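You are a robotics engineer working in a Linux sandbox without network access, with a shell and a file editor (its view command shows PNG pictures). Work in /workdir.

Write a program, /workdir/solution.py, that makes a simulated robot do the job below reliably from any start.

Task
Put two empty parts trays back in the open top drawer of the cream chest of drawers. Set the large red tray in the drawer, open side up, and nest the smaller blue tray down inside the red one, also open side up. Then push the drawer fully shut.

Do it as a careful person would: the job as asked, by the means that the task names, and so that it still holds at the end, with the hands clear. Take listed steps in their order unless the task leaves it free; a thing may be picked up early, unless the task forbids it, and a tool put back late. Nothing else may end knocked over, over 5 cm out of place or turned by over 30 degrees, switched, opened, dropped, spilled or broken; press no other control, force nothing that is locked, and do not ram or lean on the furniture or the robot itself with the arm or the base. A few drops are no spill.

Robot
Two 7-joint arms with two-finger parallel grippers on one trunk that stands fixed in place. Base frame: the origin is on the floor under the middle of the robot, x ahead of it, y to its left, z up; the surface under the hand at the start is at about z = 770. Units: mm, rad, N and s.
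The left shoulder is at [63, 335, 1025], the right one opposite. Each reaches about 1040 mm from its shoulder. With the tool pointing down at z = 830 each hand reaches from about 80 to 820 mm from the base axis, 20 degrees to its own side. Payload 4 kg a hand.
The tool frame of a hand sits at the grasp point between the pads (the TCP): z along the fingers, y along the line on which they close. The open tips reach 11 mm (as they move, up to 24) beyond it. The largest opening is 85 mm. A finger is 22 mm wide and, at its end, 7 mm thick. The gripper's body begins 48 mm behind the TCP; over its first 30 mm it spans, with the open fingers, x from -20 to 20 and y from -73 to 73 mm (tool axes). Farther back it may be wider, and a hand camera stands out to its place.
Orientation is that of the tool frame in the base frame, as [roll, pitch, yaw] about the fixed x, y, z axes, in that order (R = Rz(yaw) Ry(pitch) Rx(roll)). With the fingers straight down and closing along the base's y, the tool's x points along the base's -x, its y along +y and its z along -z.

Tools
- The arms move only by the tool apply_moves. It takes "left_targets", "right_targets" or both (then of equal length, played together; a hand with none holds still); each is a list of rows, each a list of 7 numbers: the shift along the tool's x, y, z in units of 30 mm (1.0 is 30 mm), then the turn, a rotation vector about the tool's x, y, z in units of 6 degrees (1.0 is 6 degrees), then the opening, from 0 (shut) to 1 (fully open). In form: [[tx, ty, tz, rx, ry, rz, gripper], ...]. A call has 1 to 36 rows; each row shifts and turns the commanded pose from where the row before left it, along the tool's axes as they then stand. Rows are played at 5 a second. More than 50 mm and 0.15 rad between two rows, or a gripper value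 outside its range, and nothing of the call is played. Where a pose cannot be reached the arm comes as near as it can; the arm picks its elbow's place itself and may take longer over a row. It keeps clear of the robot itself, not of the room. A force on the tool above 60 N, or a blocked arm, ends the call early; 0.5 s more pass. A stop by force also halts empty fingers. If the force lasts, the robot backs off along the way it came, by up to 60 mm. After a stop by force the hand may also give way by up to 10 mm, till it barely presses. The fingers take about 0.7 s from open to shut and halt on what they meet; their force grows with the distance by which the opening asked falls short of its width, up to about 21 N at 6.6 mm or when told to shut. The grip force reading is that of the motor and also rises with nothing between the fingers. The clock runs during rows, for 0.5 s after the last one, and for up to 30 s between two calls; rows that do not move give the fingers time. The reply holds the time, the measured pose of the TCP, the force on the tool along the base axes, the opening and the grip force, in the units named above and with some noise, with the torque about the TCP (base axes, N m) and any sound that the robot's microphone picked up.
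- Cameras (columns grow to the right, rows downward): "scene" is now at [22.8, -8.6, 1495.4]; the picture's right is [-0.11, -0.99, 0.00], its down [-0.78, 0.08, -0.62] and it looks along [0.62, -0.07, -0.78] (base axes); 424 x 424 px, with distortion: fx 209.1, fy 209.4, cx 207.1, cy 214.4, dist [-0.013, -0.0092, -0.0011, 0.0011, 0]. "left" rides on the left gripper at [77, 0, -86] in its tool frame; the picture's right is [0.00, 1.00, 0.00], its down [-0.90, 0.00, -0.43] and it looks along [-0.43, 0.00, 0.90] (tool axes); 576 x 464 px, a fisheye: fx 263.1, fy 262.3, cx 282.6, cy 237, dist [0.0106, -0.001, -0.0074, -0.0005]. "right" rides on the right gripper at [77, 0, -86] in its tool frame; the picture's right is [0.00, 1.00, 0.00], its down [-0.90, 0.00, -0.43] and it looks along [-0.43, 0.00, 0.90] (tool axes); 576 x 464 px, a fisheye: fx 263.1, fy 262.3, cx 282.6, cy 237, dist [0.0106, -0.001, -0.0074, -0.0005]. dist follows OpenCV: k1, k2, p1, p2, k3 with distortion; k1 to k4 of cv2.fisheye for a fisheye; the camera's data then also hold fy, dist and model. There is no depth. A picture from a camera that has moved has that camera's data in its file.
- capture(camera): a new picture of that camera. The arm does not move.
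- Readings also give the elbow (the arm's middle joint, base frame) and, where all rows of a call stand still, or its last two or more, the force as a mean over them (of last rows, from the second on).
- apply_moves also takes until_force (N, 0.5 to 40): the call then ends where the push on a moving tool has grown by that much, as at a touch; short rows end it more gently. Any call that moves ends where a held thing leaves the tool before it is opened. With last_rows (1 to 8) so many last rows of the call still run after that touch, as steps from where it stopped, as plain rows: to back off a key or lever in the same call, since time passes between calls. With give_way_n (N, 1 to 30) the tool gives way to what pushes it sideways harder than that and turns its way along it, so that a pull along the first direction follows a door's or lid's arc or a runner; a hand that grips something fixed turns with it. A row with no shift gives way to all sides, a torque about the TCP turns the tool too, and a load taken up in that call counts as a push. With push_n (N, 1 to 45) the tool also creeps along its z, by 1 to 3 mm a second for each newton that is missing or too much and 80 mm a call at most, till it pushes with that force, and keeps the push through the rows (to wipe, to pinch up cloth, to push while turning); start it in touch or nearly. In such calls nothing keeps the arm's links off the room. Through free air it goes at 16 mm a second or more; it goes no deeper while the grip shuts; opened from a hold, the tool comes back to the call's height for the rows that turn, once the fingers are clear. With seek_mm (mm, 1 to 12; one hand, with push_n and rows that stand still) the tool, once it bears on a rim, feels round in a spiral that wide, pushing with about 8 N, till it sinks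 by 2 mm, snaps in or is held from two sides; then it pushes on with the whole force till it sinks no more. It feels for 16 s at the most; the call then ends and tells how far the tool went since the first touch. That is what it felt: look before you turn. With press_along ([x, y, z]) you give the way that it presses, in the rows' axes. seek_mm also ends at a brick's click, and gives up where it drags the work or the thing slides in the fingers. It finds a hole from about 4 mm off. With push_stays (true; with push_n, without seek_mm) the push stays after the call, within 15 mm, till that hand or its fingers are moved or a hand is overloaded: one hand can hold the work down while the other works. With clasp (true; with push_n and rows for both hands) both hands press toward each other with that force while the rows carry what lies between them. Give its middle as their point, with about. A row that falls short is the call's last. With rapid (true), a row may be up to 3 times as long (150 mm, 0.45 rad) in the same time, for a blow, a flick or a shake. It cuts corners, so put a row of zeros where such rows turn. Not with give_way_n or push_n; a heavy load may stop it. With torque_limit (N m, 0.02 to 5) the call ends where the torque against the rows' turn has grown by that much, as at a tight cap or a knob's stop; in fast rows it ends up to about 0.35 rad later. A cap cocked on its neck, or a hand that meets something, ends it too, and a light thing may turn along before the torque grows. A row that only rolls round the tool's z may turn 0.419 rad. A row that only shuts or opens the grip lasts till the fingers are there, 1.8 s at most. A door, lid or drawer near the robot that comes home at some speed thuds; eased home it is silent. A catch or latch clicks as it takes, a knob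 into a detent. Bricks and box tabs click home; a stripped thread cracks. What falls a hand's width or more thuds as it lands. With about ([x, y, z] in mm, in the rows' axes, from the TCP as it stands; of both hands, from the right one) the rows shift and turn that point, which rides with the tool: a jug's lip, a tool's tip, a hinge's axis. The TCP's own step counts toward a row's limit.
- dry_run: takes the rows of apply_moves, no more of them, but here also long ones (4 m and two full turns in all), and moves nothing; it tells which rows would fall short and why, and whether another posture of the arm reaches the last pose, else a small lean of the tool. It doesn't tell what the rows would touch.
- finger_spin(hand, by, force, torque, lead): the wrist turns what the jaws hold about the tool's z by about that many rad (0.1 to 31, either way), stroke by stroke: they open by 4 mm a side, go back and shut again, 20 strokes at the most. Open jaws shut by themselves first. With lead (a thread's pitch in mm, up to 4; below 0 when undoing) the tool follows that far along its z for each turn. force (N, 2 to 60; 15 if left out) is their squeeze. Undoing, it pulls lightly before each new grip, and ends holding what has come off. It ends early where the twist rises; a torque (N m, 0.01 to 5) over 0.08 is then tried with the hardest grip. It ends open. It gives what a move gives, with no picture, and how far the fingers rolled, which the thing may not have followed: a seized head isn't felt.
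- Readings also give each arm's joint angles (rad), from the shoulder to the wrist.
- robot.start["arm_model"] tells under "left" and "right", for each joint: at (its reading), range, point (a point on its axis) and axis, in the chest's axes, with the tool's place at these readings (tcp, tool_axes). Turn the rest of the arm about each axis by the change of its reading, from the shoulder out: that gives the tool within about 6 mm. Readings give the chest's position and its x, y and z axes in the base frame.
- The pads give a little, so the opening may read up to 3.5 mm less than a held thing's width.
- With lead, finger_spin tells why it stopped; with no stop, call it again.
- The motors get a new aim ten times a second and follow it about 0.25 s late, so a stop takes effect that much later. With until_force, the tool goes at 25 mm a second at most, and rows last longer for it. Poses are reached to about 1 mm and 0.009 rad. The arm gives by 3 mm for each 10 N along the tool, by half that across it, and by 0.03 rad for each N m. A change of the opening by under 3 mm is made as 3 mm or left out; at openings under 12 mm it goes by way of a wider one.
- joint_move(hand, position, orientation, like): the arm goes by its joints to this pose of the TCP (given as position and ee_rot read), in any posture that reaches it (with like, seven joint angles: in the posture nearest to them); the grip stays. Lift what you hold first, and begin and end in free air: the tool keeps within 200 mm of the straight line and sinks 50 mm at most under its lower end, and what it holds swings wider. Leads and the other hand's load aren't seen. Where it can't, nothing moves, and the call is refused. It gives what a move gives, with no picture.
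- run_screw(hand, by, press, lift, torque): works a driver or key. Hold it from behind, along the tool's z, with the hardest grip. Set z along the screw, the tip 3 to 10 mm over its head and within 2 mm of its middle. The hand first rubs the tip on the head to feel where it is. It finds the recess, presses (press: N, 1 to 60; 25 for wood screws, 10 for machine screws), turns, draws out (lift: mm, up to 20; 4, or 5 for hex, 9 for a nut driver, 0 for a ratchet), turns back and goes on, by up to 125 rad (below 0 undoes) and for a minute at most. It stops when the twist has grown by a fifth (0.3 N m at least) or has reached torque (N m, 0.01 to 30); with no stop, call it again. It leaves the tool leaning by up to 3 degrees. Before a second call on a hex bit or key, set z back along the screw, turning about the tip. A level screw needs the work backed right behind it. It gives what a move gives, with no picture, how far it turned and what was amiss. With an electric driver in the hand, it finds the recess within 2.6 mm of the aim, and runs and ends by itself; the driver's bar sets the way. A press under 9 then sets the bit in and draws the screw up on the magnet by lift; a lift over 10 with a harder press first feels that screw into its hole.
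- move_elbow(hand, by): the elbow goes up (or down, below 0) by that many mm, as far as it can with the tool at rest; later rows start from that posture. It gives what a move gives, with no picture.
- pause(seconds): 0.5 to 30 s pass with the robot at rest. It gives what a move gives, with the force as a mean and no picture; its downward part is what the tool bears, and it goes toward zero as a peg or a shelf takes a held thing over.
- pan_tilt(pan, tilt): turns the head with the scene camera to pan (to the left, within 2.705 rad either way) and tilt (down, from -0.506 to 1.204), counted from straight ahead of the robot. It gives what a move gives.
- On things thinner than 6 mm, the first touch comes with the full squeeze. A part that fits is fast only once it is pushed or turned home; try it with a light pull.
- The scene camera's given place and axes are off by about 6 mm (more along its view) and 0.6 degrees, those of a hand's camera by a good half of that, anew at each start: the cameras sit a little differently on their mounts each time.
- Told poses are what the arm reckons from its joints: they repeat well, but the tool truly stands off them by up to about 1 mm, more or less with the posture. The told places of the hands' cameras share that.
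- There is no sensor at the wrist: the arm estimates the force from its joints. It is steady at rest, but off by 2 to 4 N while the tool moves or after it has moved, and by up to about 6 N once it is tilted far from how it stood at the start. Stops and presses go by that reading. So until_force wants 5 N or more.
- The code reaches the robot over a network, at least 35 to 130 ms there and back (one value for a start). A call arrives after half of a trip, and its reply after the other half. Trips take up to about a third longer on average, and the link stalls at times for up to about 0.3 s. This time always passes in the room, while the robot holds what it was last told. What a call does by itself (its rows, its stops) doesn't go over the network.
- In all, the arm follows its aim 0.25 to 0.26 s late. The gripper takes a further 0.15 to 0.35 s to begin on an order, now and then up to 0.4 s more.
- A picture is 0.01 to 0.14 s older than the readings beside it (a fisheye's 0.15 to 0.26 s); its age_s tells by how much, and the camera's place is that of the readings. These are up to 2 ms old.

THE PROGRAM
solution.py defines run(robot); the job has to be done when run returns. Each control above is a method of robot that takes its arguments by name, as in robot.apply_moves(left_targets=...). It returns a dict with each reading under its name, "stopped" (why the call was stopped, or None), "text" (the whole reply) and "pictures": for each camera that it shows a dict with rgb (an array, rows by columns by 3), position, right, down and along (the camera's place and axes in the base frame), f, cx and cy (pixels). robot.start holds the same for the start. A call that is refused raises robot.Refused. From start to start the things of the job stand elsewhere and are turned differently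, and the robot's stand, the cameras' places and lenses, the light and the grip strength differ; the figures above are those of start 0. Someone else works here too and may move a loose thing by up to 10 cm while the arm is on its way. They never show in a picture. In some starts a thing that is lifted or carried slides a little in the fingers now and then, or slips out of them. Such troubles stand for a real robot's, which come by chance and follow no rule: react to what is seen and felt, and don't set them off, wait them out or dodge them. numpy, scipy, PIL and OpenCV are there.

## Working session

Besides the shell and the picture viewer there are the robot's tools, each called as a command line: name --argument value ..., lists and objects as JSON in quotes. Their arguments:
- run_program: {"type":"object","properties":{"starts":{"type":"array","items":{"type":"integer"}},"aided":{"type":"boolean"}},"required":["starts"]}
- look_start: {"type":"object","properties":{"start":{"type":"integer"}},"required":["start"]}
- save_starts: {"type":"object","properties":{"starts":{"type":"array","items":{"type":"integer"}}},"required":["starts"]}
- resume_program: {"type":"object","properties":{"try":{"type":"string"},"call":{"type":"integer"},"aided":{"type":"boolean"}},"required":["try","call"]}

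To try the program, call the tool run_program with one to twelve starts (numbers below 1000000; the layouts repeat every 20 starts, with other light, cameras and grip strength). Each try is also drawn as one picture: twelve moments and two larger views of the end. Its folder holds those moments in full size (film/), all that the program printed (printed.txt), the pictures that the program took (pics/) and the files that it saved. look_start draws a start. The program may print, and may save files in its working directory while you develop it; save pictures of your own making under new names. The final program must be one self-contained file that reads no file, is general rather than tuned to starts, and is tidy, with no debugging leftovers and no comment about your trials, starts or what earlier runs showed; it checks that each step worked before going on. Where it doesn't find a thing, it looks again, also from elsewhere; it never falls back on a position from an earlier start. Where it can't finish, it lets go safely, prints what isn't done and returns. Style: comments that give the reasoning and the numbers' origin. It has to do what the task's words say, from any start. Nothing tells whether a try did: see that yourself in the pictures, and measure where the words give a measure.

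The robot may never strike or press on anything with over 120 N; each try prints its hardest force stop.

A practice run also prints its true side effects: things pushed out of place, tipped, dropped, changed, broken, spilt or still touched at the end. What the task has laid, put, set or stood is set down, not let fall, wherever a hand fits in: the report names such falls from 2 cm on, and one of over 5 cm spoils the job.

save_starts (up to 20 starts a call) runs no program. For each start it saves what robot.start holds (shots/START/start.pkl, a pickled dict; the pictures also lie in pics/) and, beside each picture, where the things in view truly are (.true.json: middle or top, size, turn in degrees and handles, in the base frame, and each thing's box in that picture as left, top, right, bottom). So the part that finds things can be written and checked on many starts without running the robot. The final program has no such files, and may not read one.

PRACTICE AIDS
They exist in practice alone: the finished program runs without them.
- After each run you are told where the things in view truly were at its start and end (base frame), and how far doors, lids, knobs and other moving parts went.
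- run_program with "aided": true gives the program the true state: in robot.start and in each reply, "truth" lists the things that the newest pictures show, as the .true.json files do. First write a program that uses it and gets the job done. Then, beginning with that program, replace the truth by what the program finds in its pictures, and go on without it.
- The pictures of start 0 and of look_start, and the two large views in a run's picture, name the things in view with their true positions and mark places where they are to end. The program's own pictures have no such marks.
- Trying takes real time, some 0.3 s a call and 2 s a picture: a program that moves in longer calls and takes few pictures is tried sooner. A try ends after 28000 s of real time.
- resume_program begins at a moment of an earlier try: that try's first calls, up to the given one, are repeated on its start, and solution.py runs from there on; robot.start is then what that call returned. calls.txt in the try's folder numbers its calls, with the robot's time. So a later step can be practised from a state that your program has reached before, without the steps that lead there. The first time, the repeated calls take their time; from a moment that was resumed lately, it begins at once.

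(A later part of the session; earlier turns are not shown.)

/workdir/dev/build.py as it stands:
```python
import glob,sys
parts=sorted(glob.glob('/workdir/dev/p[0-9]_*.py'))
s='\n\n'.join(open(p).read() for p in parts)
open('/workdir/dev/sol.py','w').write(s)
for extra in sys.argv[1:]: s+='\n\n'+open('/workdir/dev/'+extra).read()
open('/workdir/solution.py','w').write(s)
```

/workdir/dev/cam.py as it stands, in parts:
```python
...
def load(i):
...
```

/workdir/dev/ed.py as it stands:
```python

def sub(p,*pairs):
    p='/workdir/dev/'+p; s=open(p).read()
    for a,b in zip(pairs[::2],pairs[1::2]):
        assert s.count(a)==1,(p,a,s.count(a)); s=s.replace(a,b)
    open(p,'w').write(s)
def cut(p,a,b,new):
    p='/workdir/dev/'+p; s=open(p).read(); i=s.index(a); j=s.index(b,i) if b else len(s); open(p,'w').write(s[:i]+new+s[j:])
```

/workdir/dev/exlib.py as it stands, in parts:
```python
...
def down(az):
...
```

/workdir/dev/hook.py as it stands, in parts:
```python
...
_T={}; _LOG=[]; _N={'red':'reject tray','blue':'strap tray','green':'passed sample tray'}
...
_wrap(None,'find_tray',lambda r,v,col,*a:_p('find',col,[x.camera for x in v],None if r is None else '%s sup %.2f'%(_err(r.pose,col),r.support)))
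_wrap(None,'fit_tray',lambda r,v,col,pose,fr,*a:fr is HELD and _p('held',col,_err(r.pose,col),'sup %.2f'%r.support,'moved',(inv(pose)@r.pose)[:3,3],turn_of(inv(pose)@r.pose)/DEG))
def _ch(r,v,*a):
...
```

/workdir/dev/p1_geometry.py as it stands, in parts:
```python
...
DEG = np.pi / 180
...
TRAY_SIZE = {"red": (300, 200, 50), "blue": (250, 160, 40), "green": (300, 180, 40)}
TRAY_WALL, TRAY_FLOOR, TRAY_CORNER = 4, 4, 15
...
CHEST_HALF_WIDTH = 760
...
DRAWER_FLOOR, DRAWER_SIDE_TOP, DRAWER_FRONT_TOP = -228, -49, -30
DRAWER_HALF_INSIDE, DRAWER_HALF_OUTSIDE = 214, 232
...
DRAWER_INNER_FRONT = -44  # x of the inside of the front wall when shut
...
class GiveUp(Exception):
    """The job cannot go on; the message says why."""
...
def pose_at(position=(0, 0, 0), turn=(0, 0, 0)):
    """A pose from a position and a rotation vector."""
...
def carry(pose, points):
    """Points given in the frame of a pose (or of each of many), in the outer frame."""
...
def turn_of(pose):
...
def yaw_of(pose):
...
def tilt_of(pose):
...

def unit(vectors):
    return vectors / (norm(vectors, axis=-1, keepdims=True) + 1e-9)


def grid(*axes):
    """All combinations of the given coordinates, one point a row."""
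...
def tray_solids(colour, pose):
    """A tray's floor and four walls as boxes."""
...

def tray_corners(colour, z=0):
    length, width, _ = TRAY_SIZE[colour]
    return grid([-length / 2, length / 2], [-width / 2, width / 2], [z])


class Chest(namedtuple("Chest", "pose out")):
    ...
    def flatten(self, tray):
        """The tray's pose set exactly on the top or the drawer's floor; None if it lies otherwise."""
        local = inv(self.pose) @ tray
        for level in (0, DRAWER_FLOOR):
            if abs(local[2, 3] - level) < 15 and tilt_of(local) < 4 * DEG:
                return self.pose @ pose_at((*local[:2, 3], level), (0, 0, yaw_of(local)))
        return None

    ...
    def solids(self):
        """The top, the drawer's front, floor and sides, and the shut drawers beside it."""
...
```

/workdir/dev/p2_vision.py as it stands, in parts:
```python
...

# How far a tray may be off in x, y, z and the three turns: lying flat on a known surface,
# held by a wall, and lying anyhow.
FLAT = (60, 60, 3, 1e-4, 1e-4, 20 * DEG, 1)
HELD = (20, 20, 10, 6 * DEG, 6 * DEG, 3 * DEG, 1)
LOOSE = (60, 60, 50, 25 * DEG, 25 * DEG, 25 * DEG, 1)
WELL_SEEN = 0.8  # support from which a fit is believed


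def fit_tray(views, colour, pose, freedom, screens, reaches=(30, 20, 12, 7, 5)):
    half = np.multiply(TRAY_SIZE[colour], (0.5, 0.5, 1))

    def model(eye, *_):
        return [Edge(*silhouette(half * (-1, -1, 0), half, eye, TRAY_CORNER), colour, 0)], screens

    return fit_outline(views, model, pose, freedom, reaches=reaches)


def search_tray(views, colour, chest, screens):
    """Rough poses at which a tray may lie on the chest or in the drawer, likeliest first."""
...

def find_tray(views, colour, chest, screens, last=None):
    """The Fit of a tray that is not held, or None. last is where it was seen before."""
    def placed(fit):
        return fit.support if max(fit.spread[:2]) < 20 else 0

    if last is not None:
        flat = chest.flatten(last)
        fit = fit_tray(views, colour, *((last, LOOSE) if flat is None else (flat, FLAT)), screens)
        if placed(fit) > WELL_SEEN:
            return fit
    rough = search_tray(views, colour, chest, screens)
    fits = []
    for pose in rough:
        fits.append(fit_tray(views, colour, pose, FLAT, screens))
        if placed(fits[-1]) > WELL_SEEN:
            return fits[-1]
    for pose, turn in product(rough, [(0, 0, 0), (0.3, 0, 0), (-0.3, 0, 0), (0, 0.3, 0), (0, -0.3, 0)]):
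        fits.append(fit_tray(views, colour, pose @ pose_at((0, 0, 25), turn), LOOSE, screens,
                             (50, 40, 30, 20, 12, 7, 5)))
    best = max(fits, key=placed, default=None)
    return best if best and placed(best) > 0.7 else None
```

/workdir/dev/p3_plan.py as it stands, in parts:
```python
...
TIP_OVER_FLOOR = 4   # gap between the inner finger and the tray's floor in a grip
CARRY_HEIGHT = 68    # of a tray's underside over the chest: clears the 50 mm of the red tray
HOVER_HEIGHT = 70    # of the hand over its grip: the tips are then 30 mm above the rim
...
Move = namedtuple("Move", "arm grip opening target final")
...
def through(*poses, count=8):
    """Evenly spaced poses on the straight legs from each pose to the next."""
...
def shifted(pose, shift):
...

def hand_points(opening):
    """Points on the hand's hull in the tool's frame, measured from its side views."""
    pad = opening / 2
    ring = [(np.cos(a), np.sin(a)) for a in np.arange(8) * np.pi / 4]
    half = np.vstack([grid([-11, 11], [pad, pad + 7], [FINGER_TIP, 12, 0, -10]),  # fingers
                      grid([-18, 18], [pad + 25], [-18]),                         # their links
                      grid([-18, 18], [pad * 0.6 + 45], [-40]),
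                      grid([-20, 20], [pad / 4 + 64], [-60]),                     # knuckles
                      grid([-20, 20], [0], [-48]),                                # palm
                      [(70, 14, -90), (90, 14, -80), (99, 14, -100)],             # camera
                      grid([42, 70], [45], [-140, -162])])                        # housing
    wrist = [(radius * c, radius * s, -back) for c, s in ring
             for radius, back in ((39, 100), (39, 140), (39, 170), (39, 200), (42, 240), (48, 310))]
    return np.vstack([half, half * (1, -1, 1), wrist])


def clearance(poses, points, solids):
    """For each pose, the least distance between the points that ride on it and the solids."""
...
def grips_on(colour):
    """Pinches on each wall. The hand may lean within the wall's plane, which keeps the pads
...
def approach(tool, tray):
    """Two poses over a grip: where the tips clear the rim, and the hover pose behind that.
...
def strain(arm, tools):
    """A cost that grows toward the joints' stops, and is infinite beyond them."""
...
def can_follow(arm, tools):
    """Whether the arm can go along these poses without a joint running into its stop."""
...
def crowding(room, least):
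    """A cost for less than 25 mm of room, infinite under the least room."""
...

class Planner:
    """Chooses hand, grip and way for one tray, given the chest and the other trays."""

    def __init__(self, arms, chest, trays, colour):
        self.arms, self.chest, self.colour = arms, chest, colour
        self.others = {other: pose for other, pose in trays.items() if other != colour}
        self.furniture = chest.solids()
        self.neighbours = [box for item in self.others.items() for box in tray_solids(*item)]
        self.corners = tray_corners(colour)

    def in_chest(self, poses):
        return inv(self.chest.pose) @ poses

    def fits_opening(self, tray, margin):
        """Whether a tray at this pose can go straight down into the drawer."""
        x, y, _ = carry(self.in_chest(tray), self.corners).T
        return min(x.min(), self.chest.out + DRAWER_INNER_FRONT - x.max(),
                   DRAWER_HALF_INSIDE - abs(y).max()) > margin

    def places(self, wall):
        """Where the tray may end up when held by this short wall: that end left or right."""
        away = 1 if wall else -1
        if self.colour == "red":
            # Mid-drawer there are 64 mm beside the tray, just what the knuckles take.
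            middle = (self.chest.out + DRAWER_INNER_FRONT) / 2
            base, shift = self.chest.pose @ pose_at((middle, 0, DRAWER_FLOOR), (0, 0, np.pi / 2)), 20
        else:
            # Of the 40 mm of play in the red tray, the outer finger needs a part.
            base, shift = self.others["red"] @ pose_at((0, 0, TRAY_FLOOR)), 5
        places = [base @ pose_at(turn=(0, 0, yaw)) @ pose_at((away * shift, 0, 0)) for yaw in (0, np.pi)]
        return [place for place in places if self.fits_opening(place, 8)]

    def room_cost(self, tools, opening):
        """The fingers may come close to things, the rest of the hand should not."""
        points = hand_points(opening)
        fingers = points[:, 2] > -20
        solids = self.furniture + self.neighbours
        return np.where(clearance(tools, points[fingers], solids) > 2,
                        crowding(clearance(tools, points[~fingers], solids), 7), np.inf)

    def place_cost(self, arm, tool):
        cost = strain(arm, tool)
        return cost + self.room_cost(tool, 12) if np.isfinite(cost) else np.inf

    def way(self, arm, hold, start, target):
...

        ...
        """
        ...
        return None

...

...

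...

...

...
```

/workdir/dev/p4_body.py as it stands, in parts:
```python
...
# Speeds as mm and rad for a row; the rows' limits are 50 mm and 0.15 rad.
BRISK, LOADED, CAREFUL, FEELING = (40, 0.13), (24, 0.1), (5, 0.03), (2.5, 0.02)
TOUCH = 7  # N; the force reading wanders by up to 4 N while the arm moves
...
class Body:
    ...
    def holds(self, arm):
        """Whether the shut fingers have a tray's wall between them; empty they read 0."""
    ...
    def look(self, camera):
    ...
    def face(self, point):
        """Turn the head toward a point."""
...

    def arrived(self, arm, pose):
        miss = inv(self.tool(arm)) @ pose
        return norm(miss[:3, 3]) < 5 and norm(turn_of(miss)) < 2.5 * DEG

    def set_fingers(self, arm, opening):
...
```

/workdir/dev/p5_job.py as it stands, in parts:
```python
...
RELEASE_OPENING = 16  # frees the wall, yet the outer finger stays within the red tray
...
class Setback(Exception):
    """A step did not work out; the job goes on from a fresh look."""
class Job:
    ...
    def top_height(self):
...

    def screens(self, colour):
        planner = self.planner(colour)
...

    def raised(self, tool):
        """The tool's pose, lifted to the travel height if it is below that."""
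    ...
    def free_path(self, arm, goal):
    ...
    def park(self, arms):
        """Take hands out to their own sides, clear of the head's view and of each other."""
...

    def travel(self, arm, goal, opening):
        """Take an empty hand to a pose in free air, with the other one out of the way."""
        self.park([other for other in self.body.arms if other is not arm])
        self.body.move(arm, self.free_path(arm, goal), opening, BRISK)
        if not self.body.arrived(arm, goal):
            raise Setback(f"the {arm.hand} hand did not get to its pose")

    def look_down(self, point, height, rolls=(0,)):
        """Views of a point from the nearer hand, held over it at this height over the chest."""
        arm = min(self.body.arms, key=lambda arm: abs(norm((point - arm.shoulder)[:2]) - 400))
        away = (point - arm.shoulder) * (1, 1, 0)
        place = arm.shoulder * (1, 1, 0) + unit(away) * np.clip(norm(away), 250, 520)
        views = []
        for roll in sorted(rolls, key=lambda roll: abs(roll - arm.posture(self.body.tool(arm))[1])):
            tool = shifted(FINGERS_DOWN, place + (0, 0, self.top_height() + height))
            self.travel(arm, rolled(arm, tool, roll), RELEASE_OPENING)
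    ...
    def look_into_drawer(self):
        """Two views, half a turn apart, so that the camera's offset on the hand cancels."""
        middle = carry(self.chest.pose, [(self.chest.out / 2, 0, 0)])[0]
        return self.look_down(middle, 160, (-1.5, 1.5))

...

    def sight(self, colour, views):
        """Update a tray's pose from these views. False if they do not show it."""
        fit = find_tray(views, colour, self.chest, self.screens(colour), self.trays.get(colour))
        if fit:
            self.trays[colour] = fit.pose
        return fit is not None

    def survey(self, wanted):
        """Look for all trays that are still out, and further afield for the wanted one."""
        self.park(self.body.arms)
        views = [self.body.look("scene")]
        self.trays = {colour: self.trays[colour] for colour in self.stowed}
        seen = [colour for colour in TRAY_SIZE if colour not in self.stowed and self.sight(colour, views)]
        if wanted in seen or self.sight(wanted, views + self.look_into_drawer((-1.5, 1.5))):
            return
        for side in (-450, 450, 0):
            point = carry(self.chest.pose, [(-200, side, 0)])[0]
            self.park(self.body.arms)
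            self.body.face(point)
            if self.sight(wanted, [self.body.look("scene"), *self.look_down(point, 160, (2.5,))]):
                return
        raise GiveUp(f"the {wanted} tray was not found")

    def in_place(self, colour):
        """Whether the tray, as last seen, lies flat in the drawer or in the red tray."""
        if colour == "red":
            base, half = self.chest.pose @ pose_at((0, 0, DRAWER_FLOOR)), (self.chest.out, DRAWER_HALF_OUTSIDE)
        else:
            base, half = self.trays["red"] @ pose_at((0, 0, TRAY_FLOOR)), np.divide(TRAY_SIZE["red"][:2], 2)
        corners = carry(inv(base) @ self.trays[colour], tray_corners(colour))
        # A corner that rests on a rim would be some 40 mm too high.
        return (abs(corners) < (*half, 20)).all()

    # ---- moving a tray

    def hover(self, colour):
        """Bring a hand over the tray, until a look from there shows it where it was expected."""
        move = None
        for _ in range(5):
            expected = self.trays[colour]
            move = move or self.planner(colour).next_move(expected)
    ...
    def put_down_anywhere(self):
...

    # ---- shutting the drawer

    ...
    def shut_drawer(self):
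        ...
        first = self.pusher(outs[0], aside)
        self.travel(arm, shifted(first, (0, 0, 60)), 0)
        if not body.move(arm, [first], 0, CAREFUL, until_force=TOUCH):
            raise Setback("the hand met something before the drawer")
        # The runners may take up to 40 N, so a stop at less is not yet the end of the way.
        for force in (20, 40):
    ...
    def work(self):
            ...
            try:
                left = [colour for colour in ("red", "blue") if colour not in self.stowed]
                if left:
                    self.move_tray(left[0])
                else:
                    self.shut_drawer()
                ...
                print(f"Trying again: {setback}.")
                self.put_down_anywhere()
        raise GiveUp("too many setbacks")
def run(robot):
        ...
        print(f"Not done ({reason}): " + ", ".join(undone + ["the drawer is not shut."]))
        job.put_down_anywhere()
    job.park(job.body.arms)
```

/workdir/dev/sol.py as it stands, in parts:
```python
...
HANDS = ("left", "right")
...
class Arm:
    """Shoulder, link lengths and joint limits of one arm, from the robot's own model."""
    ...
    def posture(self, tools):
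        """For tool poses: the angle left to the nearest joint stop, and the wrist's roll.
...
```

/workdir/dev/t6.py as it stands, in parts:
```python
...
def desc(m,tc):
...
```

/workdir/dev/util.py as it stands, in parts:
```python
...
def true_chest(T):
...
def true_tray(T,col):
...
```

View /workdir/runs/006_start3/film.png

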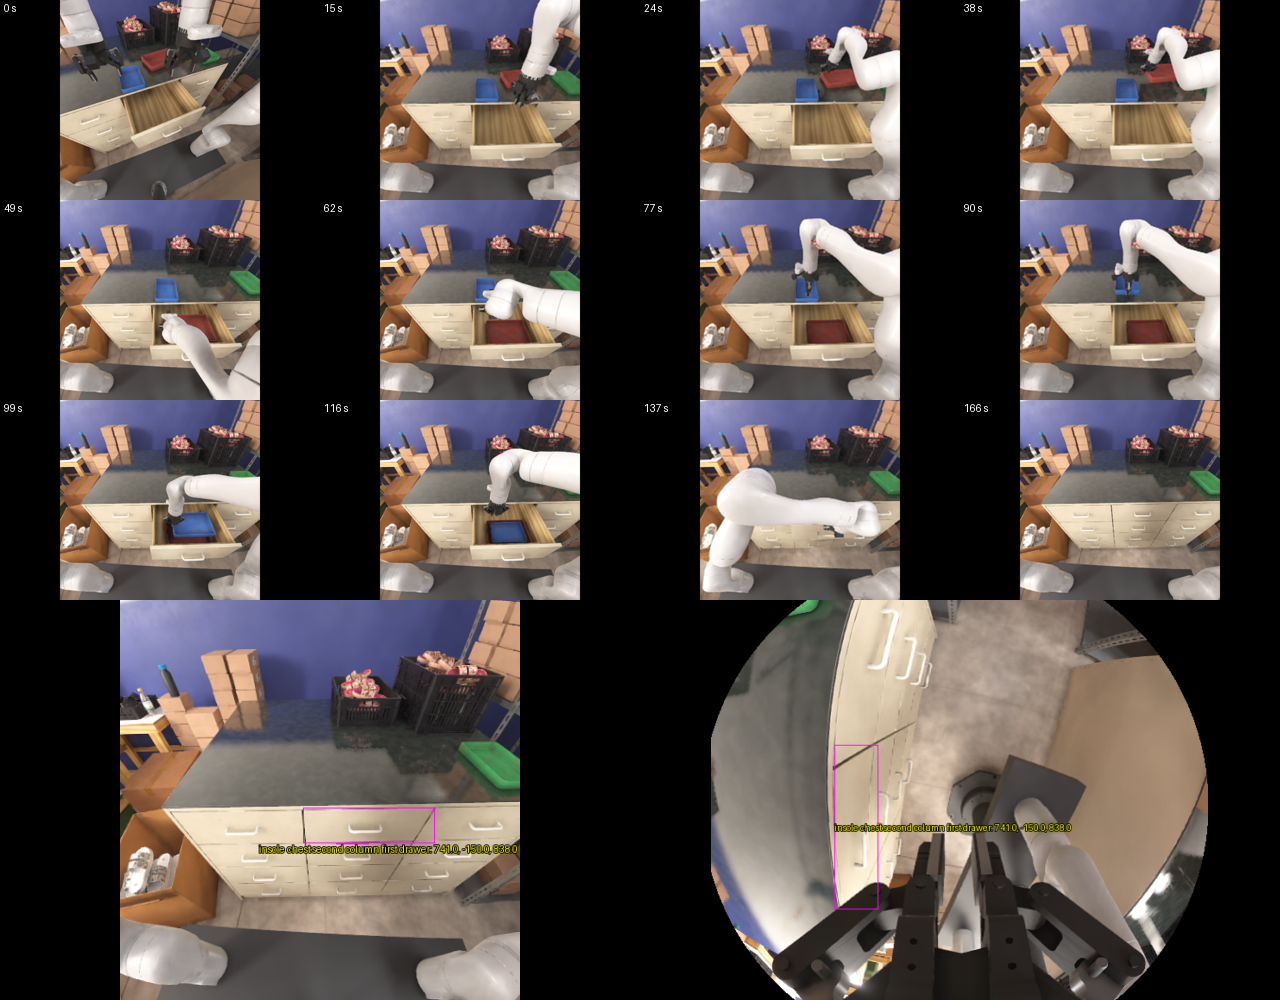

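```bash
cd /workdir/dev && python3 - <<'E'
from ed import *
cut('p2_vision.py','# How far a tray may be off in x','def fit_tray','''# How far a tray may be off in x, y, z and the three turns: lying flat on a known surface,
# lying anyhow, and held by a short or a long wall, where it can only slide between the pads.
FLAT = (60, 60, 3, 1e-4, 1e-4, 20 * DEG, 1)
LOOSE = (60, 60, 50, 25 * DEG, 25 * DEG, 25 * DEG, 1)
HELD = ((1, 30, 3, 4 * DEG, 0.7 * DEG, 0.7 * DEG, 1), (30, 1, 3, 0.7 * DEG, 4 * DEG, 0.7 * DEG, 1))
WELL_SEEN = 0.8  # support from which a fit is believed


''')
cut('p2_vision.py','def find_tray',None,'''def find_tray(views, colour, chest, screens, last=None):
    """The Fit of a tray that is not held, or None. last is where it was seen before."""
    def merit(fit):
        return fit.support if max(fit.spread[:2]) < 25 else 0

    def flat_fit(pose):
        flat = chest.flatten(pose)
        return flat is not None and fit_tray(views, colour, flat, FLAT, screens)

    def attempts():
        """Fits from the likeliest guess to the least likely; a tray mostly lies flat."""
        if last is not None:
            yield flat_fit(last)
        rough = search_tray(views, colour, chest, screens)
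        yield from map(flat_fit, rough)
        leans = [(0, 0, 0), (0.4, 0, 0), (-0.4, 0, 0), (0, 0.4, 0), (0, -0.4, 0)]
        guesses = [pose @ pose_at((0, 0, 25), lean) for pose, lean in product(rough, leans)]
        for pose in guesses if last is None else [last, *guesses]:
            fit = fit_tray(views, colour, pose, LOOSE, screens, (50, 40, 30, 20, 12, 7, 5))
            yield flat_fit(fit.pose)
            yield fit

    fits = []
    for fit in filter(None, attempts()):
        if merit(fit) > WELL_SEEN:
            return fit
        fits.append(fit)
    best = max(fits, key=merit, default=None)
    return best if best and merit(best) > 0.7 else None
''')

sub('p1_geometry.py','''def tray_corners(colour, z=0):
    length, width, _ = TRAY_SIZE[colour]
    return grid([-length / 2, length / 2], [-width / 2, width / 2], [z])
''','''def tray_points(colour, count=2, heights=(0,)):
    """A square grid of points over a tray's plan; by default the corners of its underside."""
    length, width, _ = TRAY_SIZE[colour]
    shares = np.linspace(-0.5, 0.5, count)
    return grid(shares * length, shares * width, heights)
''','''            if abs(local[2, 3] - level) < 15 and tilt_of(local) < 4 * DEG:''','''            if abs(local[2, 3] - level) < 20 and tilt_of(local) < 6 * DEG:''')

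cut('p3_plan.py','class Planner',None,'''class Planner:
    """Chooses hand, grip and way for one tray, given the chest and the other trays."""

    def __init__(self, arms, chest, trays, colour):
        self.arms, self.chest, self.colour = arms, chest, colour
        self.others = {other: pose for other, pose in trays.items() if other != colour}
        self.neighbours = [box for item in self.others.items() for box in tray_solids(*item)]
        self.solids = chest.solids() + self.neighbours
        self.opening_depth = chest.out + DRAWER_INNER_FRONT

    def corners(self, trays):
        """The corners of the tray's underside in the chest's frame: their x, y and z."""
        return np.moveaxis(carry(inv(self.chest.pose) @ trays, tray_points(self.colour)), -1, 0)

    def in_drawer(self, tray):
        return self.corners(tray)[2].min() < DRAWER_FRONT_TOP

    def fits_opening(self, tray):
        """Whether a tray at this pose can go straight in and out of the drawer, with 8 mm to spare."""
        x, y, _ = self.corners(tray)
        return min(x.min(), self.opening_depth - x.max(), DRAWER_HALF_INSIDE - abs(y).max()) > 8

    def places(self, wall):
        """Where the tray may end up when held by this wall: with that end left or right."""
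        if wall % 2 or (self.colour == "blue" and "red" not in self.others):
            return []
        if self.colour == "red":
            # Mid-drawer there are 64 mm beside the tray, just what the knuckles take.
            base = self.chest.pose @ pose_at((self.opening_depth / 2, 0, DRAWER_FLOOR), (0, 0, np.pi / 2))
            shift = 24
        else:
            # Of the 42 mm of play in the red tray, the outer finger needs a part.
            base, shift = self.others["red"] @ pose_at((0, 0, TRAY_FLOOR)), 5
        away = pose_at((shift if wall else -shift, 0, 0))
        return [place for place in (base @ away, base @ pose_at(turn=(0, 0, np.pi)) @ away)
                if self.fits_opening(place)]

    def room_cost(self, tools, opening):
        """The fingers may come close to things, the rest of the hand should not."""
        points = hand_points(opening)
        fingers = points[:, 2] > -20
        return np.where(clearance(tools, points[fingers], self.solids) > 2,
                        crowding(clearance(tools, points[~fingers], self.solids), 7), np.inf)

    def place_cost(self, arm, tool):
        """The cost of lowering the hand into the drawer to this pose."""
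        cost = strain(arm, tool)
        return cost + self.room_cost(column(tool), 12).max() if np.isfinite(cost) else np.inf

    def routes(self, hold, start, target):
        """Ways for the lifted tray to get above the target, as lists of its poses, best first."""
        def at_carry_height(tray):
            return shifted(tray, (0, 0, max(CARRY_HEIGHT - self.corners(tray)[2].min(), 0)))

        def at_depth(tray, x):
            return shifted(tray, (x - self.corners(tray)[0].mean()) * self.chest.pose[:3, 0])

        rise = [start]
        if self.in_drawer(start):
            low = [start, shifted(target, (0, 0, HOVER_HEIGHT))]
            hull = tray_points(self.colour, 18, (0, TRAY_SIZE[self.colour][2]))
            if self.in_drawer(target) and clearance(through(*low)[1:], hull, self.solids).min() > -3:
                yield low
            if not self.fits_opening(start):
                # Square it up about the grip and bring it out from under the top.
                askew = np.pi / 2 - yaw_of(inv(self.chest.pose) @ start) % np.pi
                pivot = pose_at((start @ hold)[:3, 3])
                square = pivot @ pose_at(turn=(0, 0, askew)) @ inv(pivot) @ start
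                rise.append(at_depth(square, self.opening_depth / 2))
        rise.append(at_carry_height(rise[-1]))
        end = at_carry_height(target)
        if self.in_drawer(target) and not self.in_drawer(start):
            # Stay over the chest up to the drawer, so that a tray that slips does not end on the floor.
            for x in (-110, -60, -10, 40):
                yield [*rise, at_depth(end, x), end]
        yield [*rise, end]

    def way(self, arm, hold, start, target):
        """Tool poses that carry the lifted tray from start to above the target, or None."""
        # Crates stand at the back of the chest: swing no deeper than trays lie anyway.
        deepest = min(self.corners(start)[0].min() - 25, -450)
        farthest = max(self.corners(start)[0].max() + 25, self.chest.out)
        for route in self.routes(hold, start, target):
            # Turning about the tray's middle sweeps least; about the grip it needs less reach.
            for tools in (through(*route) @ hold, through(*(pose @ hold for pose in route))):
                x = self.corners(tools @ inv(hold))[0]
                if (can_follow(arm, tools) and deepest < x.min() and x.max() < farthest
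                        and clearance(tools[1:], hand_points(TRAY_WALL), self.solids).min() > 3):
                    return tools
        return None

    def picks(self, tray):
        """(cost, arm, grip, opening) for each way to take the tray from where it lies."""
        grips = grips_on(self.colour)
        tools = tray @ np.array([grip.pose for grip in grips])
        near, hover = approach(tools, tray)
        stages = np.array([tools, near, *(column(hover) if self.in_drawer(tray) else [hover])])
        picks = []
        for arm in self.arms:
            costs = strain(arm, stages[:3]).max(0)
            usable = np.flatnonzero(np.isfinite(costs))
            # Wide fingers forgive more; narrow ones get into a gap beside another tray.
            for opening, extra in ((44, 0), (16, 3)):
                room = self.room_cost(stages[:, usable], opening).max(0)
                picks += [(costs[i] + grips[i].cost + cost + extra, arm, grips[i], opening)
                          for i, cost in zip(usable, room) if np.isfinite(cost)]
                usable = usable[~np.isfinite(room)]
        return picks

    def endings(self):
        """(cost, arm, grip, place) for each easy way to set the tray down at its place."""
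        endings = [(self.place_cost(arm, place @ grip.pose) + grip.cost, arm, grip, place)
                   for grip in grips_on(self.colour) if grip.cost < 1.2
                   for place in self.places(grip.wall) for arm in self.arms]
        return [ending for ending in endings if np.isfinite(ending[0])]

    def can_carry(self, arm, grip, tray, target):
        lifted = approach(tray @ grip.pose, tray)[1] @ inv(grip.pose)
        return self.way(arm, grip.pose, lifted, target) is not None

    def free_spots(self):
        """Poses on the front part of the chest's top that keep a hand's room to other trays."""
        spots = self.chest.pose @ [pose_at((x, y, 0), (0, 0, yaw * DEG)) for x, y, yaw in grid(
            [-125, -175, -225, -275], np.arange(-560, 561, 40), np.arange(0, 360, 22.5))]
        x, y, _ = self.corners(spots)
        spots = spots[(x.max(1) < -20) & (abs(y).max(1) < CHEST_HALF_WIDTH - 30)]
        if not self.neighbours:
            return spots
        return spots[clearance(spots, tray_points(self.colour, 6, [5]), self.neighbours) > 55]

    def direct_move(self, tray, picks):
        """The cost and the Move that take the tray to its place with one grip."""
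        options = [(cost + self.place_cost(arm, place @ grip.pose) + norm(turn_of(inv(tray) @ place)) / 2,
                    Move(arm, grip, opening, place, True))
                   for cost, arm, grip, opening in picks for place in self.places(grip.wall)]
        for cost, move in sorted(options, key=lambda option: option[0]):
            if np.isfinite(cost) and self.can_carry(move.arm, move.grip, tray, move.target):
                return cost, move
        return np.inf, None

    def staged_move(self, tray, picks):
        """The cost and the Move to a spot on the chest from which the tray can go to its place.

        While there is no way to that place, any spot will do.
        """
        spots, endings = self.free_spots(), self.endings()
        if not (len(spots) and picks):
            return np.inf, None

        def leg_costs(cost, arm, grip, other_end):
            tools = spots @ grip.pose
            turn = abs((yaw_of(spots) - yaw_of(other_end) + np.pi) % (2 * np.pi) - np.pi)
            return (cost + strain(arm, np.array([tools, *approach(tools, spots)])).max(0)
                    + turn / 2 + norm(spots[:, :3, 3] - other_end[:3, 3], axis=1) / 500)

        first = np.array([leg_costs(cost, arm, grip, tray) for cost, arm, grip, _ in picks])
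        second = np.array([leg_costs(*ending) for ending in endings] or [np.zeros(len(spots))])
        total = first.min(0) + second.min(0)
        for i in np.argsort(total)[:min(np.isfinite(total).sum(), 60)]:
            if endings:
                _, arm, grip, place = endings[second[:, i].argmin()]
                if not self.can_carry(arm, grip, spots[i], place):
                    continue
            _, arm, grip, opening = picks[first[:, i].argmin()]
            if self.can_carry(arm, grip, tray, spots[i]):
                return total[i], Move(arm, grip, opening, spots[i], False)
        return np.inf, None

    def next_move(self, tray, picks=None):
        """The best next Move of the tray, or None. A second grip has to be worth its while."""
        picks = picks or self.picks(tray)
        cost, move = self.direct_move(tray, picks)
        if cost > 6:
            staged_cost, staged = self.staged_move(tray, picks)
            if staged_cost + 3 < cost:
                return staged
        return move
''')
sub('p3_plan.py','''def hand_points(opening):''','''def column(tools):
    """The poses that a hand passes on its way straight up out of the drawer."""
    return np.array([shifted(tools, (0, 0, rise)) for rise in range(0, 200, 33)])


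def hand_points(opening):''')

cut('p5_job.py','    def screens(self','    def raised','')
cut('p5_job.py','    def travel(self','    def look_down','''    def travel(self, arm, goal, opening):
        """Take an empty hand to a pose in free air, with the other one out of the way."""
        body, above = self.body, self.raised(goal)
        self.park([other for other in body.arms if other is not arm])
        if above[2, 3] - goal[2, 3] < 20:
            body.move(arm, self.free_path(arm, goal), opening, BRISK)
        else:  # below the rims of the trays and of the drawer, the hand feels its way
            if not body.arrived(arm, goal, leeway=3):
                body.move(arm, self.free_path(arm, above), opening, BRISK)
            body.move(arm, [goal], opening, CAREFUL, until_force=TOUCH)
        if not body.arrived(arm, goal):
            raise Setback(f"the {arm.hand} hand did not get to its pose")

''')
sub('p4_body.py','''    def arrived(self, arm, pose):
        miss = inv(self.tool(arm)) @ pose
        return norm(miss[:3, 3]) < 5 and norm(turn_of(miss)) < 2.5 * DEG
''','''    def arrived(self, arm, pose, leeway=1):
        return alike(self.tool(arm), pose, leeway)
''')
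sub('p1_geometry.py','''def unit(vectors):''','''def alike(a, b, leeway=1):
    """Whether two poses differ by less than so many times 5 mm and 2.5 degrees."""
    change = inv(a) @ b
    return max(norm(change[:3, 3]) / 5, norm(turn_of(change)) / (2.5 * DEG)) < leeway


def unit(vectors):''')
cut('p5_job.py','    def sight(self','    # ---- shutting','''    def sight(self, colour, views):
        """Update a tray's pose from these views. False if they do not show it."""
        fit = find_tray(views, colour, self.chest, self.planner(colour).solids, self.trays.get(colour))
        if fit:
            flat = self.chest.flatten(fit.pose)
            self.trays[colour] = fit.pose if flat is None else flat
        return fit is not None

    def survey(self, wanted):
        """Look for all trays that are still out, and further afield for the wanted one."""
        self.park(self.body.arms)
        views = [self.body.look("scene")]
        seen = [colour for colour in TRAY_SIZE if colour not in self.stowed and self.sight(colour, views)]
        if wanted in seen and not self.planner(wanted).in_drawer(self.trays[wanted]):
            return
        if self.sight(wanted, views + self.look_into_drawer()):
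            return
        for side in (-450, 450, 0):
            point = carry(self.chest.pose, [(-200, side, 0)])[0]
            self.park(self.body.arms)
            self.body.face(point)
            if self.sight(wanted, [self.body.look("scene"), *self.look_down(point, (2.5,))]):
                return
        raise GiveUp(f"the {wanted} tray was not found")

    def in_place(self, colour):
        """Whether the tray, as last seen, lies flat in the drawer or in the red tray."""
        if colour == "red":
            base = self.chest.pose @ pose_at((0, 0, DRAWER_FLOOR))
            half = (self.chest.out, DRAWER_HALF_OUTSIDE)
        else:
            base, half = self.trays["red"], np.divide(TRAY_SIZE["red"][:2], 2)
        corners = carry(inv(base) @ self.trays[colour], tray_points(colour))
        # A corner that rests on a rim would be some 45 mm too high.
        return (abs(corners) < (*half, 20)).all()

    # ---- moving a tray

    def hover(self, colour):
        """Bring a hand over the tray, until a look from there shows it where it was expected.

        Gives the Move that begins there, or None if no hand can take the tray.
        """
        move, seen_close = None, False
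        for _ in range(6):
            expected = self.trays[colour]
            move = move or self.planner(colour).next_move(expected)
            if move:
                self.travel(move.arm, approach(expected @ move.grip.pose, expected)[1], move.opening)
                views = [self.body.look("scene"), self.body.look(move.arm.hand)]
            elif seen_close:
                return None
            else:
                views = self.look_down(expected[:3, 3], (-1.5, 1.5))
            seen_close = self.sight(colour, views)
            if not seen_close:
                raise Setback(f"the {colour} tray is no longer in sight")
            if move:
                planned, needed = expected @ move.grip.pose, self.trays[colour] @ move.grip.pose
                if alike(planned, needed, leeway=2):
                    return move
                if not alike(planned, needed, leeway=4):
                    move = None
        raise Setback(f"the {colour} tray does not lie still")

    def pick(self, colour, move):
        """Pinch the tray's wall and lift it."""
        body, arm, tray = self.body, move.arm, self.trays[colour]
        tool = tray @ move.grip.pose
        near, hover = approach(tool, tray)
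        if not body.move(arm, [hover, near], move.opening, CAREFUL, until_force=TOUCH):
            body.move(arm, [hover], move.opening, LOADED)
            raise Setback("the fingers met something above the tray's floor")
        # The cameras give the height to a few mm; touching the floor gives a full, even grip.
        up = tray[:3, 2]
        body.move(arm, [shifted(tool, -22 * up)], move.opening, FEELING, until_force=TOUCH)
        body.move(arm, [shifted(body.tool(arm), (TIP_OVER_FLOOR + 2) * up)], move.opening, CAREFUL)
        body.set_fingers(arm, 0)
        if not body.holds(arm):
            body.set_fingers(arm, move.opening)
            body.move(arm, [near, hover], move.opening, LOADED)
            raise Setback("the fingers did not close on a wall")
        self.carrier = arm
        self.bear(approach(body.tool(arm), tray), GENTLE)

    def bear(self, path, speed, **options):
        """Move with the tray in hand. False if a touch ended the move."""
        free = self.body.move(self.carrier, path, 0, speed, **options)
        if not self.body.holds(self.carrier):
            self.carrier = None
            raise Setback("the tray slipped out of the fingers")
        return free

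    def aim(self, colour, move):
        """Look at the held tray and at its place. Gives the tool's pose for setting it down."""
        views = [self.body.look("scene"), self.body.look(move.arm.hand)]
        expected = self.body.tool(move.arm) @ inv(move.grip.pose)
        fit = fit_tray(views, colour, expected, HELD[move.grip.wall % 2], self.planner(colour).solids)
        if fit.support < 0.6:
            raise Setback("the tray is not where the fingers should hold it")
        # Only a slide along the wall needs making up for: the height is found by touch, and
        # a slight tilt gives way when the tray is set down.
        slide = (inv(expected) @ fit.pose)[:3, 3] * (1, 1, 0)
        target = move.target
        if move.final:
            if colour == "blue":
                self.sight("red", views)
            places = [place for place in self.planner(colour).places(move.grip.wall)
                      if place[:3, 0] @ target[:3, 0] > 0]
            if not places:
                raise Setback("the tray's place is not open from above")
            target = places[0]
        tool = target @ pose_at(-slide) @ move.grip.pose
        if clearance(column(tool), hand_points(12), self.chest.solids()).min() < 3:
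            raise Setback("the hand has no room at the tray's place")
        return tool

    def deliver(self, colour, move):
        """Carry the lifted tray to the move's target, lower it till it bears, and let go."""
        body, arm, hold = self.body, move.arm, move.grip.pose
        way = self.planner(colour).way(arm, hold, body.tool(arm) @ inv(hold), move.target)
        if way is None or not self.bear(way, LOADED) or not body.arrived(arm, way[-1]):
            raise Setback("the arm cannot carry the tray there")
        # The tray is aimed anew before the hand enters the drawer and just over the red rim.
        for height in (125, 62, 12):
            if body.tool(arm)[2, 3] < (move.target @ hold)[2, 3] + height + 20:
                continue
            tool = self.aim(colour, move)
            above = shifted(tool, (0, 0, body.tool(arm)[2, 3] - tool[2, 3]))
            path = [above, shifted(tool, (0, 0, height))]
            if not (self.bear(path, LOADED) if height == 125 else self.bear(path, CAREFUL, until_force=TOUCH)):
                raise Setback("the tray met something on its way down")
        if self.bear([shifted(tool, (0, 0, -20))], FEELING, until_force=TOUCH):
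            raise Setback("the tray found nothing to rest on")
        self.trays[colour] = tool @ inv(hold)
        self.let_go()

    def let_go(self):
        arm, self.carrier = self.carrier, None
        self.body.set_fingers(arm, RELEASE_OPENING)
        self.body.move(arm, [shifted(self.body.tool(arm), (0, 0, 55))], RELEASE_OPENING, GENTLE)

    def put_down_here(self):
        """The last resort with a tray in hand: lower it onto whatever is below."""
        if self.carrier:
            floor = shifted(self.body.tool(self.carrier), (0, 0, DRAWER_FLOOR - 2 * CARRY_HEIGHT))
            self.body.move(self.carrier, [floor], 0, CAREFUL, until_force=TOUCH)
            self.let_go()

    def inspect(self, colours, views):
        """Only what these views show at its place counts as stowed."""
        self.stowed = []
        for colour in colours:
            if not (self.sight(colour, views) and self.in_place(colour)):
                return False
            self.stowed.append(colour)
        return True

    def confirm(self, arm, colours):
        """Check the trays in the drawer from where the hand is, and if in doubt from above."""
        if not (self.inspect(colours, [self.body.look("scene"), self.body.look(arm.hand)])
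                or self.inspect(colours, self.look_into_drawer())):
            raise Setback(f"the {colours[len(self.stowed)]} tray does not lie at its place")

    def move_tray(self, colour):
        """Take a tray to its place, or to a spot on the chest from which it can go there."""
        body = self.body
        self.survey(colour)
        move = self.hover(colour)
        if move is None:
            if not self.in_place(colour):
                raise GiveUp(f"no hand can take the {colour} tray where it lies")
            self.stowed.append(colour)  # it came to lie there by itself
            return
        self.pick(colour, move)
        for tries_left in (2, 1, 0):
            try:
                self.deliver(colour, move)
                break
            except Setback as setback:
                if not (self.carrier and tries_left):
                    raise
                print(f"Setting it down anew: {setback}.")
                self.bear([self.raised(body.tool(move.arm))], GENTLE)
                tray = shifted(body.tool(move.arm) @ inv(move.grip.pose), (0, 0, -HOVER_HEIGHT))
                move = self.planner(colour).next_move(tray, [(0, move.arm, move.grip, 0)])
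                if move is None:
                    raise
        if move.final:
            lookout = shifted(self.raised(body.tool(move.arm)), (0, 0, -60))
            body.move(move.arm, [lookout], RELEASE_OPENING, LOADED)
            self.confirm(move.arm, self.stowed + [colour])

    def next_tray(self):
        """The colour of the tray to move next; None if both are stowed."""
        if "blue" in self.stowed:
            return None
        planner = self.planner("blue")
        if self.stowed and planner.endings():
            return "blue"
        # The red tray is still out, or was shifted to where the blue one cannot go into it.
        self.stowed = []
        return "blue" if "blue" in self.trays and planner.in_drawer(self.trays["blue"]) else "red"

''')
sub('p5_job.py','''    def look_down(self, point, height, rolls=(0,)):
        """Views of a point from the nearer hand, held over it at this height over the chest."""''','''    def look_down(self, point, rolls):
        """Views of a point from the nearer hand, held high over it with these rolls of the wrist."""''',
'self.top_height() + height))','self.top_height() + 160))','self.look_down(middle, 160, (-1.5, 1.5))','self.look_down(middle, (-1.5, 1.5))',
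'''                left = [colour for colour in ("red", "blue") if colour not in self.stowed]
                if left:
                    self.move_tray(left[0])
''','''                colour = self.next_tray()
                if colour:
                    self.move_tray(colour)
''','''                self.put_down_anywhere()''','''                self.put_down_here()''','job.put_down_anywhere()','job.put_down_here()',
'''        self.travel(arm, shifted(first, (0, 0, 60)), 0)
        if not body.move(arm, [first], 0, CAREFUL, until_force=TOUCH):
            raise Setback("the hand met something before the drawer")
''','''        self.travel(arm, self.raised(first), 0)
        self.confirm(arm, ["red", "blue"])
        if not body.arrived(arm, self.raised(first)):
            self.travel(arm, self.raised(first), 0)
        body.move(arm, [shifted(first, (0, 0, 60))], 0, LOADED)
        if not body.move(arm, [first], 0, CAREFUL, until_force=TOUCH):
            raise Setback("the hand met something before the drawer")
''')
sub('p4_body.py','''BRISK, LOADED, CAREFUL, FEELING = (40, 0.13), (24, 0.1), (5, 0.03), (2.5, 0.02)''','''BRISK, LOADED, GENTLE = (40, 0.13), (24, 0.1), (12, 0.05)
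CAREFUL, FEELING = (5, 0.03), (2.5, 0.02)''')
sub('hook.py','fr is HELD and','fr in HELD and',"""'sup %.2f'%r.support,'moved',(inv(pose)@r.pose)[:3,3],turn_of(inv(pose)@r.pose)/DEG))""","""'sup %.2f'%r.support,'moved',(inv(pose)@r.pose)[:3,3],turn_of(inv(pose)@r.pose)/DEG,*(('TRUE',carry(inv(pose),[_T[_N[col]]['centre']])[0]-(0,0,TRAY_SIZE[col][2]/2)) if _N[col] in _T else ())))""")
E
python3 build.py hook.py && python3 t6.py
```

```text
0 red l w0 lean20 s0 F24 0.3s | blue l w2 lean10 s0 F29 0.2s
1 red r w2 lean10 s-23 F24 0.1s | blue l w2 lean30 s0 spot(-124,-240,-90) 0.6s | blue l w0 lean0 s0 F29 0.3s
2 red r w0 lean20 s0 F24 0.2s | blue l w2 lean0 s0 F29 0.2s
3 red r w0 lean30 s-24 F23 0.1s | blue r w2 lean0 s0 F28 0.4s
4 red r w2 lean0 s0 F24 0.2s | blue l w0 lean0 s0 F29 0.3s
5 red r w0 lean10 s0 F24 0.1s | blue l w2 lean0 s0 F28 0.2s
6 red r w2 lean20 s0 F24 0.1s | blue l w0 lean0 s0 spot(-125,-359,-90) 0.6s | blue r w0 lean10 s0 F28 0.2s
7 red r w0 lean0 s0 F24 0.2s | blue r w2 lean10 s-19 F28 0.3s
8 red r w0 lean20 s0 F24 0.1s | blue l w2 lean30 s0 spot(-124,-160,-90) 0.6s | blue l w0 lean0 s0 F29 0.2s
9 red r w2 lean-20 s-23 F24 0.1s | blue l w0 lean0 s0 F29 0.3s
10 red r w0 lean0 s0 F24 0.2s | blue l w0 lean0 s0 F29 0.2s
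11 red r w0 lean0 s0 F24 0.2s | blue l w2 lean20 s0 spot(-124,-360,-90) 0.5s | blue l w0 lean10 s0 F29 0.2s
12 red r w2 lean30 s24 F24 0.0s | blue l w0 lean0 s0 F29 0.3s
13 red r w0 lean0 s0 F24 0.2s | blue l w2 lean30 s19 spot(-125,-280,-90) 0.4s | blue l w0 lean10 s0 F29 0.2s
14 red l w2 lean30 s24 F24 0.1s | blue l w2 lean10 s0 F29 0.2s
15 red r w0 lean0 s0 F24 0.1s | blue l w0 lean0 s0 F29 0.3s
16 red r w0 lean-10 s-24 F-24 0.2s | blue NONE 2.0s
17 red r w2 lean0 s0 F23 0.1s | blue l w0 lean10 s19 F28 0.1s
18 red r w0 lean20 s0 F23 0.1s | blue l w2 lean0 s0 F29 0.3s
19 red r w0 lean30 s-24 F23 0.1s | blue r w0 lean10 s0 F29 0.3s
```

```bash
cd /workdir/dev && python3 - <<'E'
from ed import *
sub('p3_plan.py','''            turn = abs((yaw_of(spots) - yaw_of(other_end) + np.pi) % (2 * np.pi) - np.pi)
            return (cost + strain(arm, np.array([tools, *approach(tools, spots)])).max(0)
                    + turn / 2 + norm(spots[:, :3, 3] - other_end[:3, 3], axis=1) / 500)
''','''            turn = (yaw_of(spots) - yaw_of(other_end) + np.pi) % (2 * np.pi) - np.pi
            cost = (cost + strain(arm, np.array([tools, *approach(tools, spots)])).max(0)
                    + abs(turn) / 2 + norm(spots[:, :3, 3] - other_end[:3, 3], axis=1) / 500)
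            # The wrist rolls against the turn; a full circle's difference means through its stop.
            roll = arm.posture(tools)[1] - arm.posture(other_end @ grip.pose)[1]
            return np.where(abs(roll + turn) < np.pi, cost, np.inf)
''')
E
python3 build.py hook.py && python3 t6.py | grep -E "spot|NONE"; nproc
cat > t10.py <<'E'
from util import *
from t6 import desc
from multiprocessing import Pool
def one(k):
    rng=np.random.default_rng(k); i=k%20
    s,T=load(i); tc=true_chest(T); arms=[Arm(s,h) for h in HANDS]; trays={c:true_tray(T,c) for c in ('red','blue')}; o=[]
    trays['green']=tc.pose@pose_at((-213,542,0))
    which=('red','blue')[k//20%2]
    for _ in range(100):
        a=rng.uniform(0,6.3); d=rng.uniform(40,100)
        p=shifted(trays[which]@pose_at(turn=(0,0,rng.uniform(-.4,.4))),(d*np.cos(a),d*np.sin(a),0))
        P=Planner(arms,tc,trays,which); x,y,z=P.corners(p)
        if x.max()<10 and abs(y).max()<770 and clearance(p,tray_points(which,18,[5]),P.neighbours)>3: break
    trays[which]=p; l=inv(tc.pose)@p
    for col in ('red','blue'):
        for j in range(3):
            m=Planner(arms,tc,trays,col).next_move(trays[col]); o.append(col+' '+desc(m,tc))
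            if m is None: break
            trays[col]=m.target
            if m.final: break
    return '%d %d %s (%d,%d,%d) dist %d: '%(k,i,which,l[0,3],l[1,3],yaw_of(l)/DEG,min(norm((p[:3,3]-a.shoulder)[:2]) for a in arms))+' | '.join(o)
with Pool() as p: R=p.map(one,range(200))
for r in R:
    if 'NONE' in r or r.count('|')>2: print(r)
print(sum('spot' in r for r in R),len(R))
E
OMP_NUM_THREADS=1 python3 t10.py
```

```text
1 red r w2 lean10 s-23 F24 0.1s | blue l w2 lean30 s0 spot(-124,-240,-90) 0.6s | blue l w0 lean0 s0 F29 0.3s
6 red r w2 lean20 s0 F24 0.1s | blue l w0 lean0 s0 spot(-125,-359,-90) 0.7s | blue r w0 lean10 s0 F28 0.2s
8 red r w0 lean20 s0 F24 0.1s | blue l w2 lean30 s0 spot(-124,-160,-90) 0.6s | blue l w0 lean0 s0 F29 0.2s
11 red r w0 lean0 s0 F24 0.1s | blue l w2 lean20 s0 spot(-124,-360,-90) 0.5s | blue l w0 lean10 s0 F29 0.2s
13 red r w0 lean0 s0 F24 0.2s | blue l w2 lean30 s19 spot(-125,-280,-90) 0.4s | blue l w0 lean10 s0 F29 0.2s
16 red r w0 lean-10 s-24 F-24 0.2s | blue NONE 1.8s
2
36 16 blue (-243,-376,-135) dist 703: red r w0 lean-10 s-24 F-24 | blue NONE
41 1 red (-222,228,58) dist 715: red r w0 lean20 s0 spot(-124,-40,89) | red l w2 lean10 s0 F24 | blue l w2 lean30 s0 spot(-124,-240,-90) | blue l w0 lean0 s0 F29
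49 9 red (-233,10,-140) dist 723: red r w2 lean0 s0 F-24 | blue NONE
52 12 red (-260,188,152) dist 761: red r w2 lean-20 s24 F-24 | blue NONE
55 15 red (-314,187,-33) dist 770: red r w0 lean-20 s-24 F-24 | blue NONE
56 16 red (-186,104,77) dist 620: red r w0 lean0 s0 F-24 | blue NONE
76 16 blue (-211,-273,-162) dist 696: red r w0 lean-10 s-24 F-24 | blue NONE
88 8 red (-312,59,1) dist 832: red r w1 lean40 s0 spot(-224,160,22) | red r w0 lean0 s0 F-24 | blue l w2 lean30 s0 spot(-224,-200,-135) | blue l w2 lean10 s0 F-29
89 9 red (-194,103,-125) dist 674: red r w2 lean0 s0 F-24 | blue NONE
92 12 red (-281,167,145) dist 781: red r w2 lean-20 s24 F-24 | blue NONE
96 16 red (-183,147,57) dist 614: red r w0 lean-10 s-24 F-24 | blue NONE
116 16 blue (-259,-401,-132) dist 715: red r w0 lean-10 s-24 F-24 | blue NONE
126 6 red (-178,52,69) dist 846: red r w2 lean30 s-23 spot(-125,-200,90) | red r w2 lean10 s0 F24 | blue l w0 lean0 s0 spot(-125,-359,-90) | blue r w0 lean10 s0 F28
130 10 red (-268,0,-2) dist 766: red r w0 lean-20 s-24 F-24 | blue NONE
156 16 blue (-243,-349,-171) dist 707: red r w0 lean-10 s-24 F-24 | blue NONE
169 9 red (-192,51,-137) dist 677: red r w2 lean0 s0 F-24 | blue NONE
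196 16 blue (-268,-276,-143) dist 749: red r w0 lean-10 s-24 F-24 | blue NONE
67 200
```

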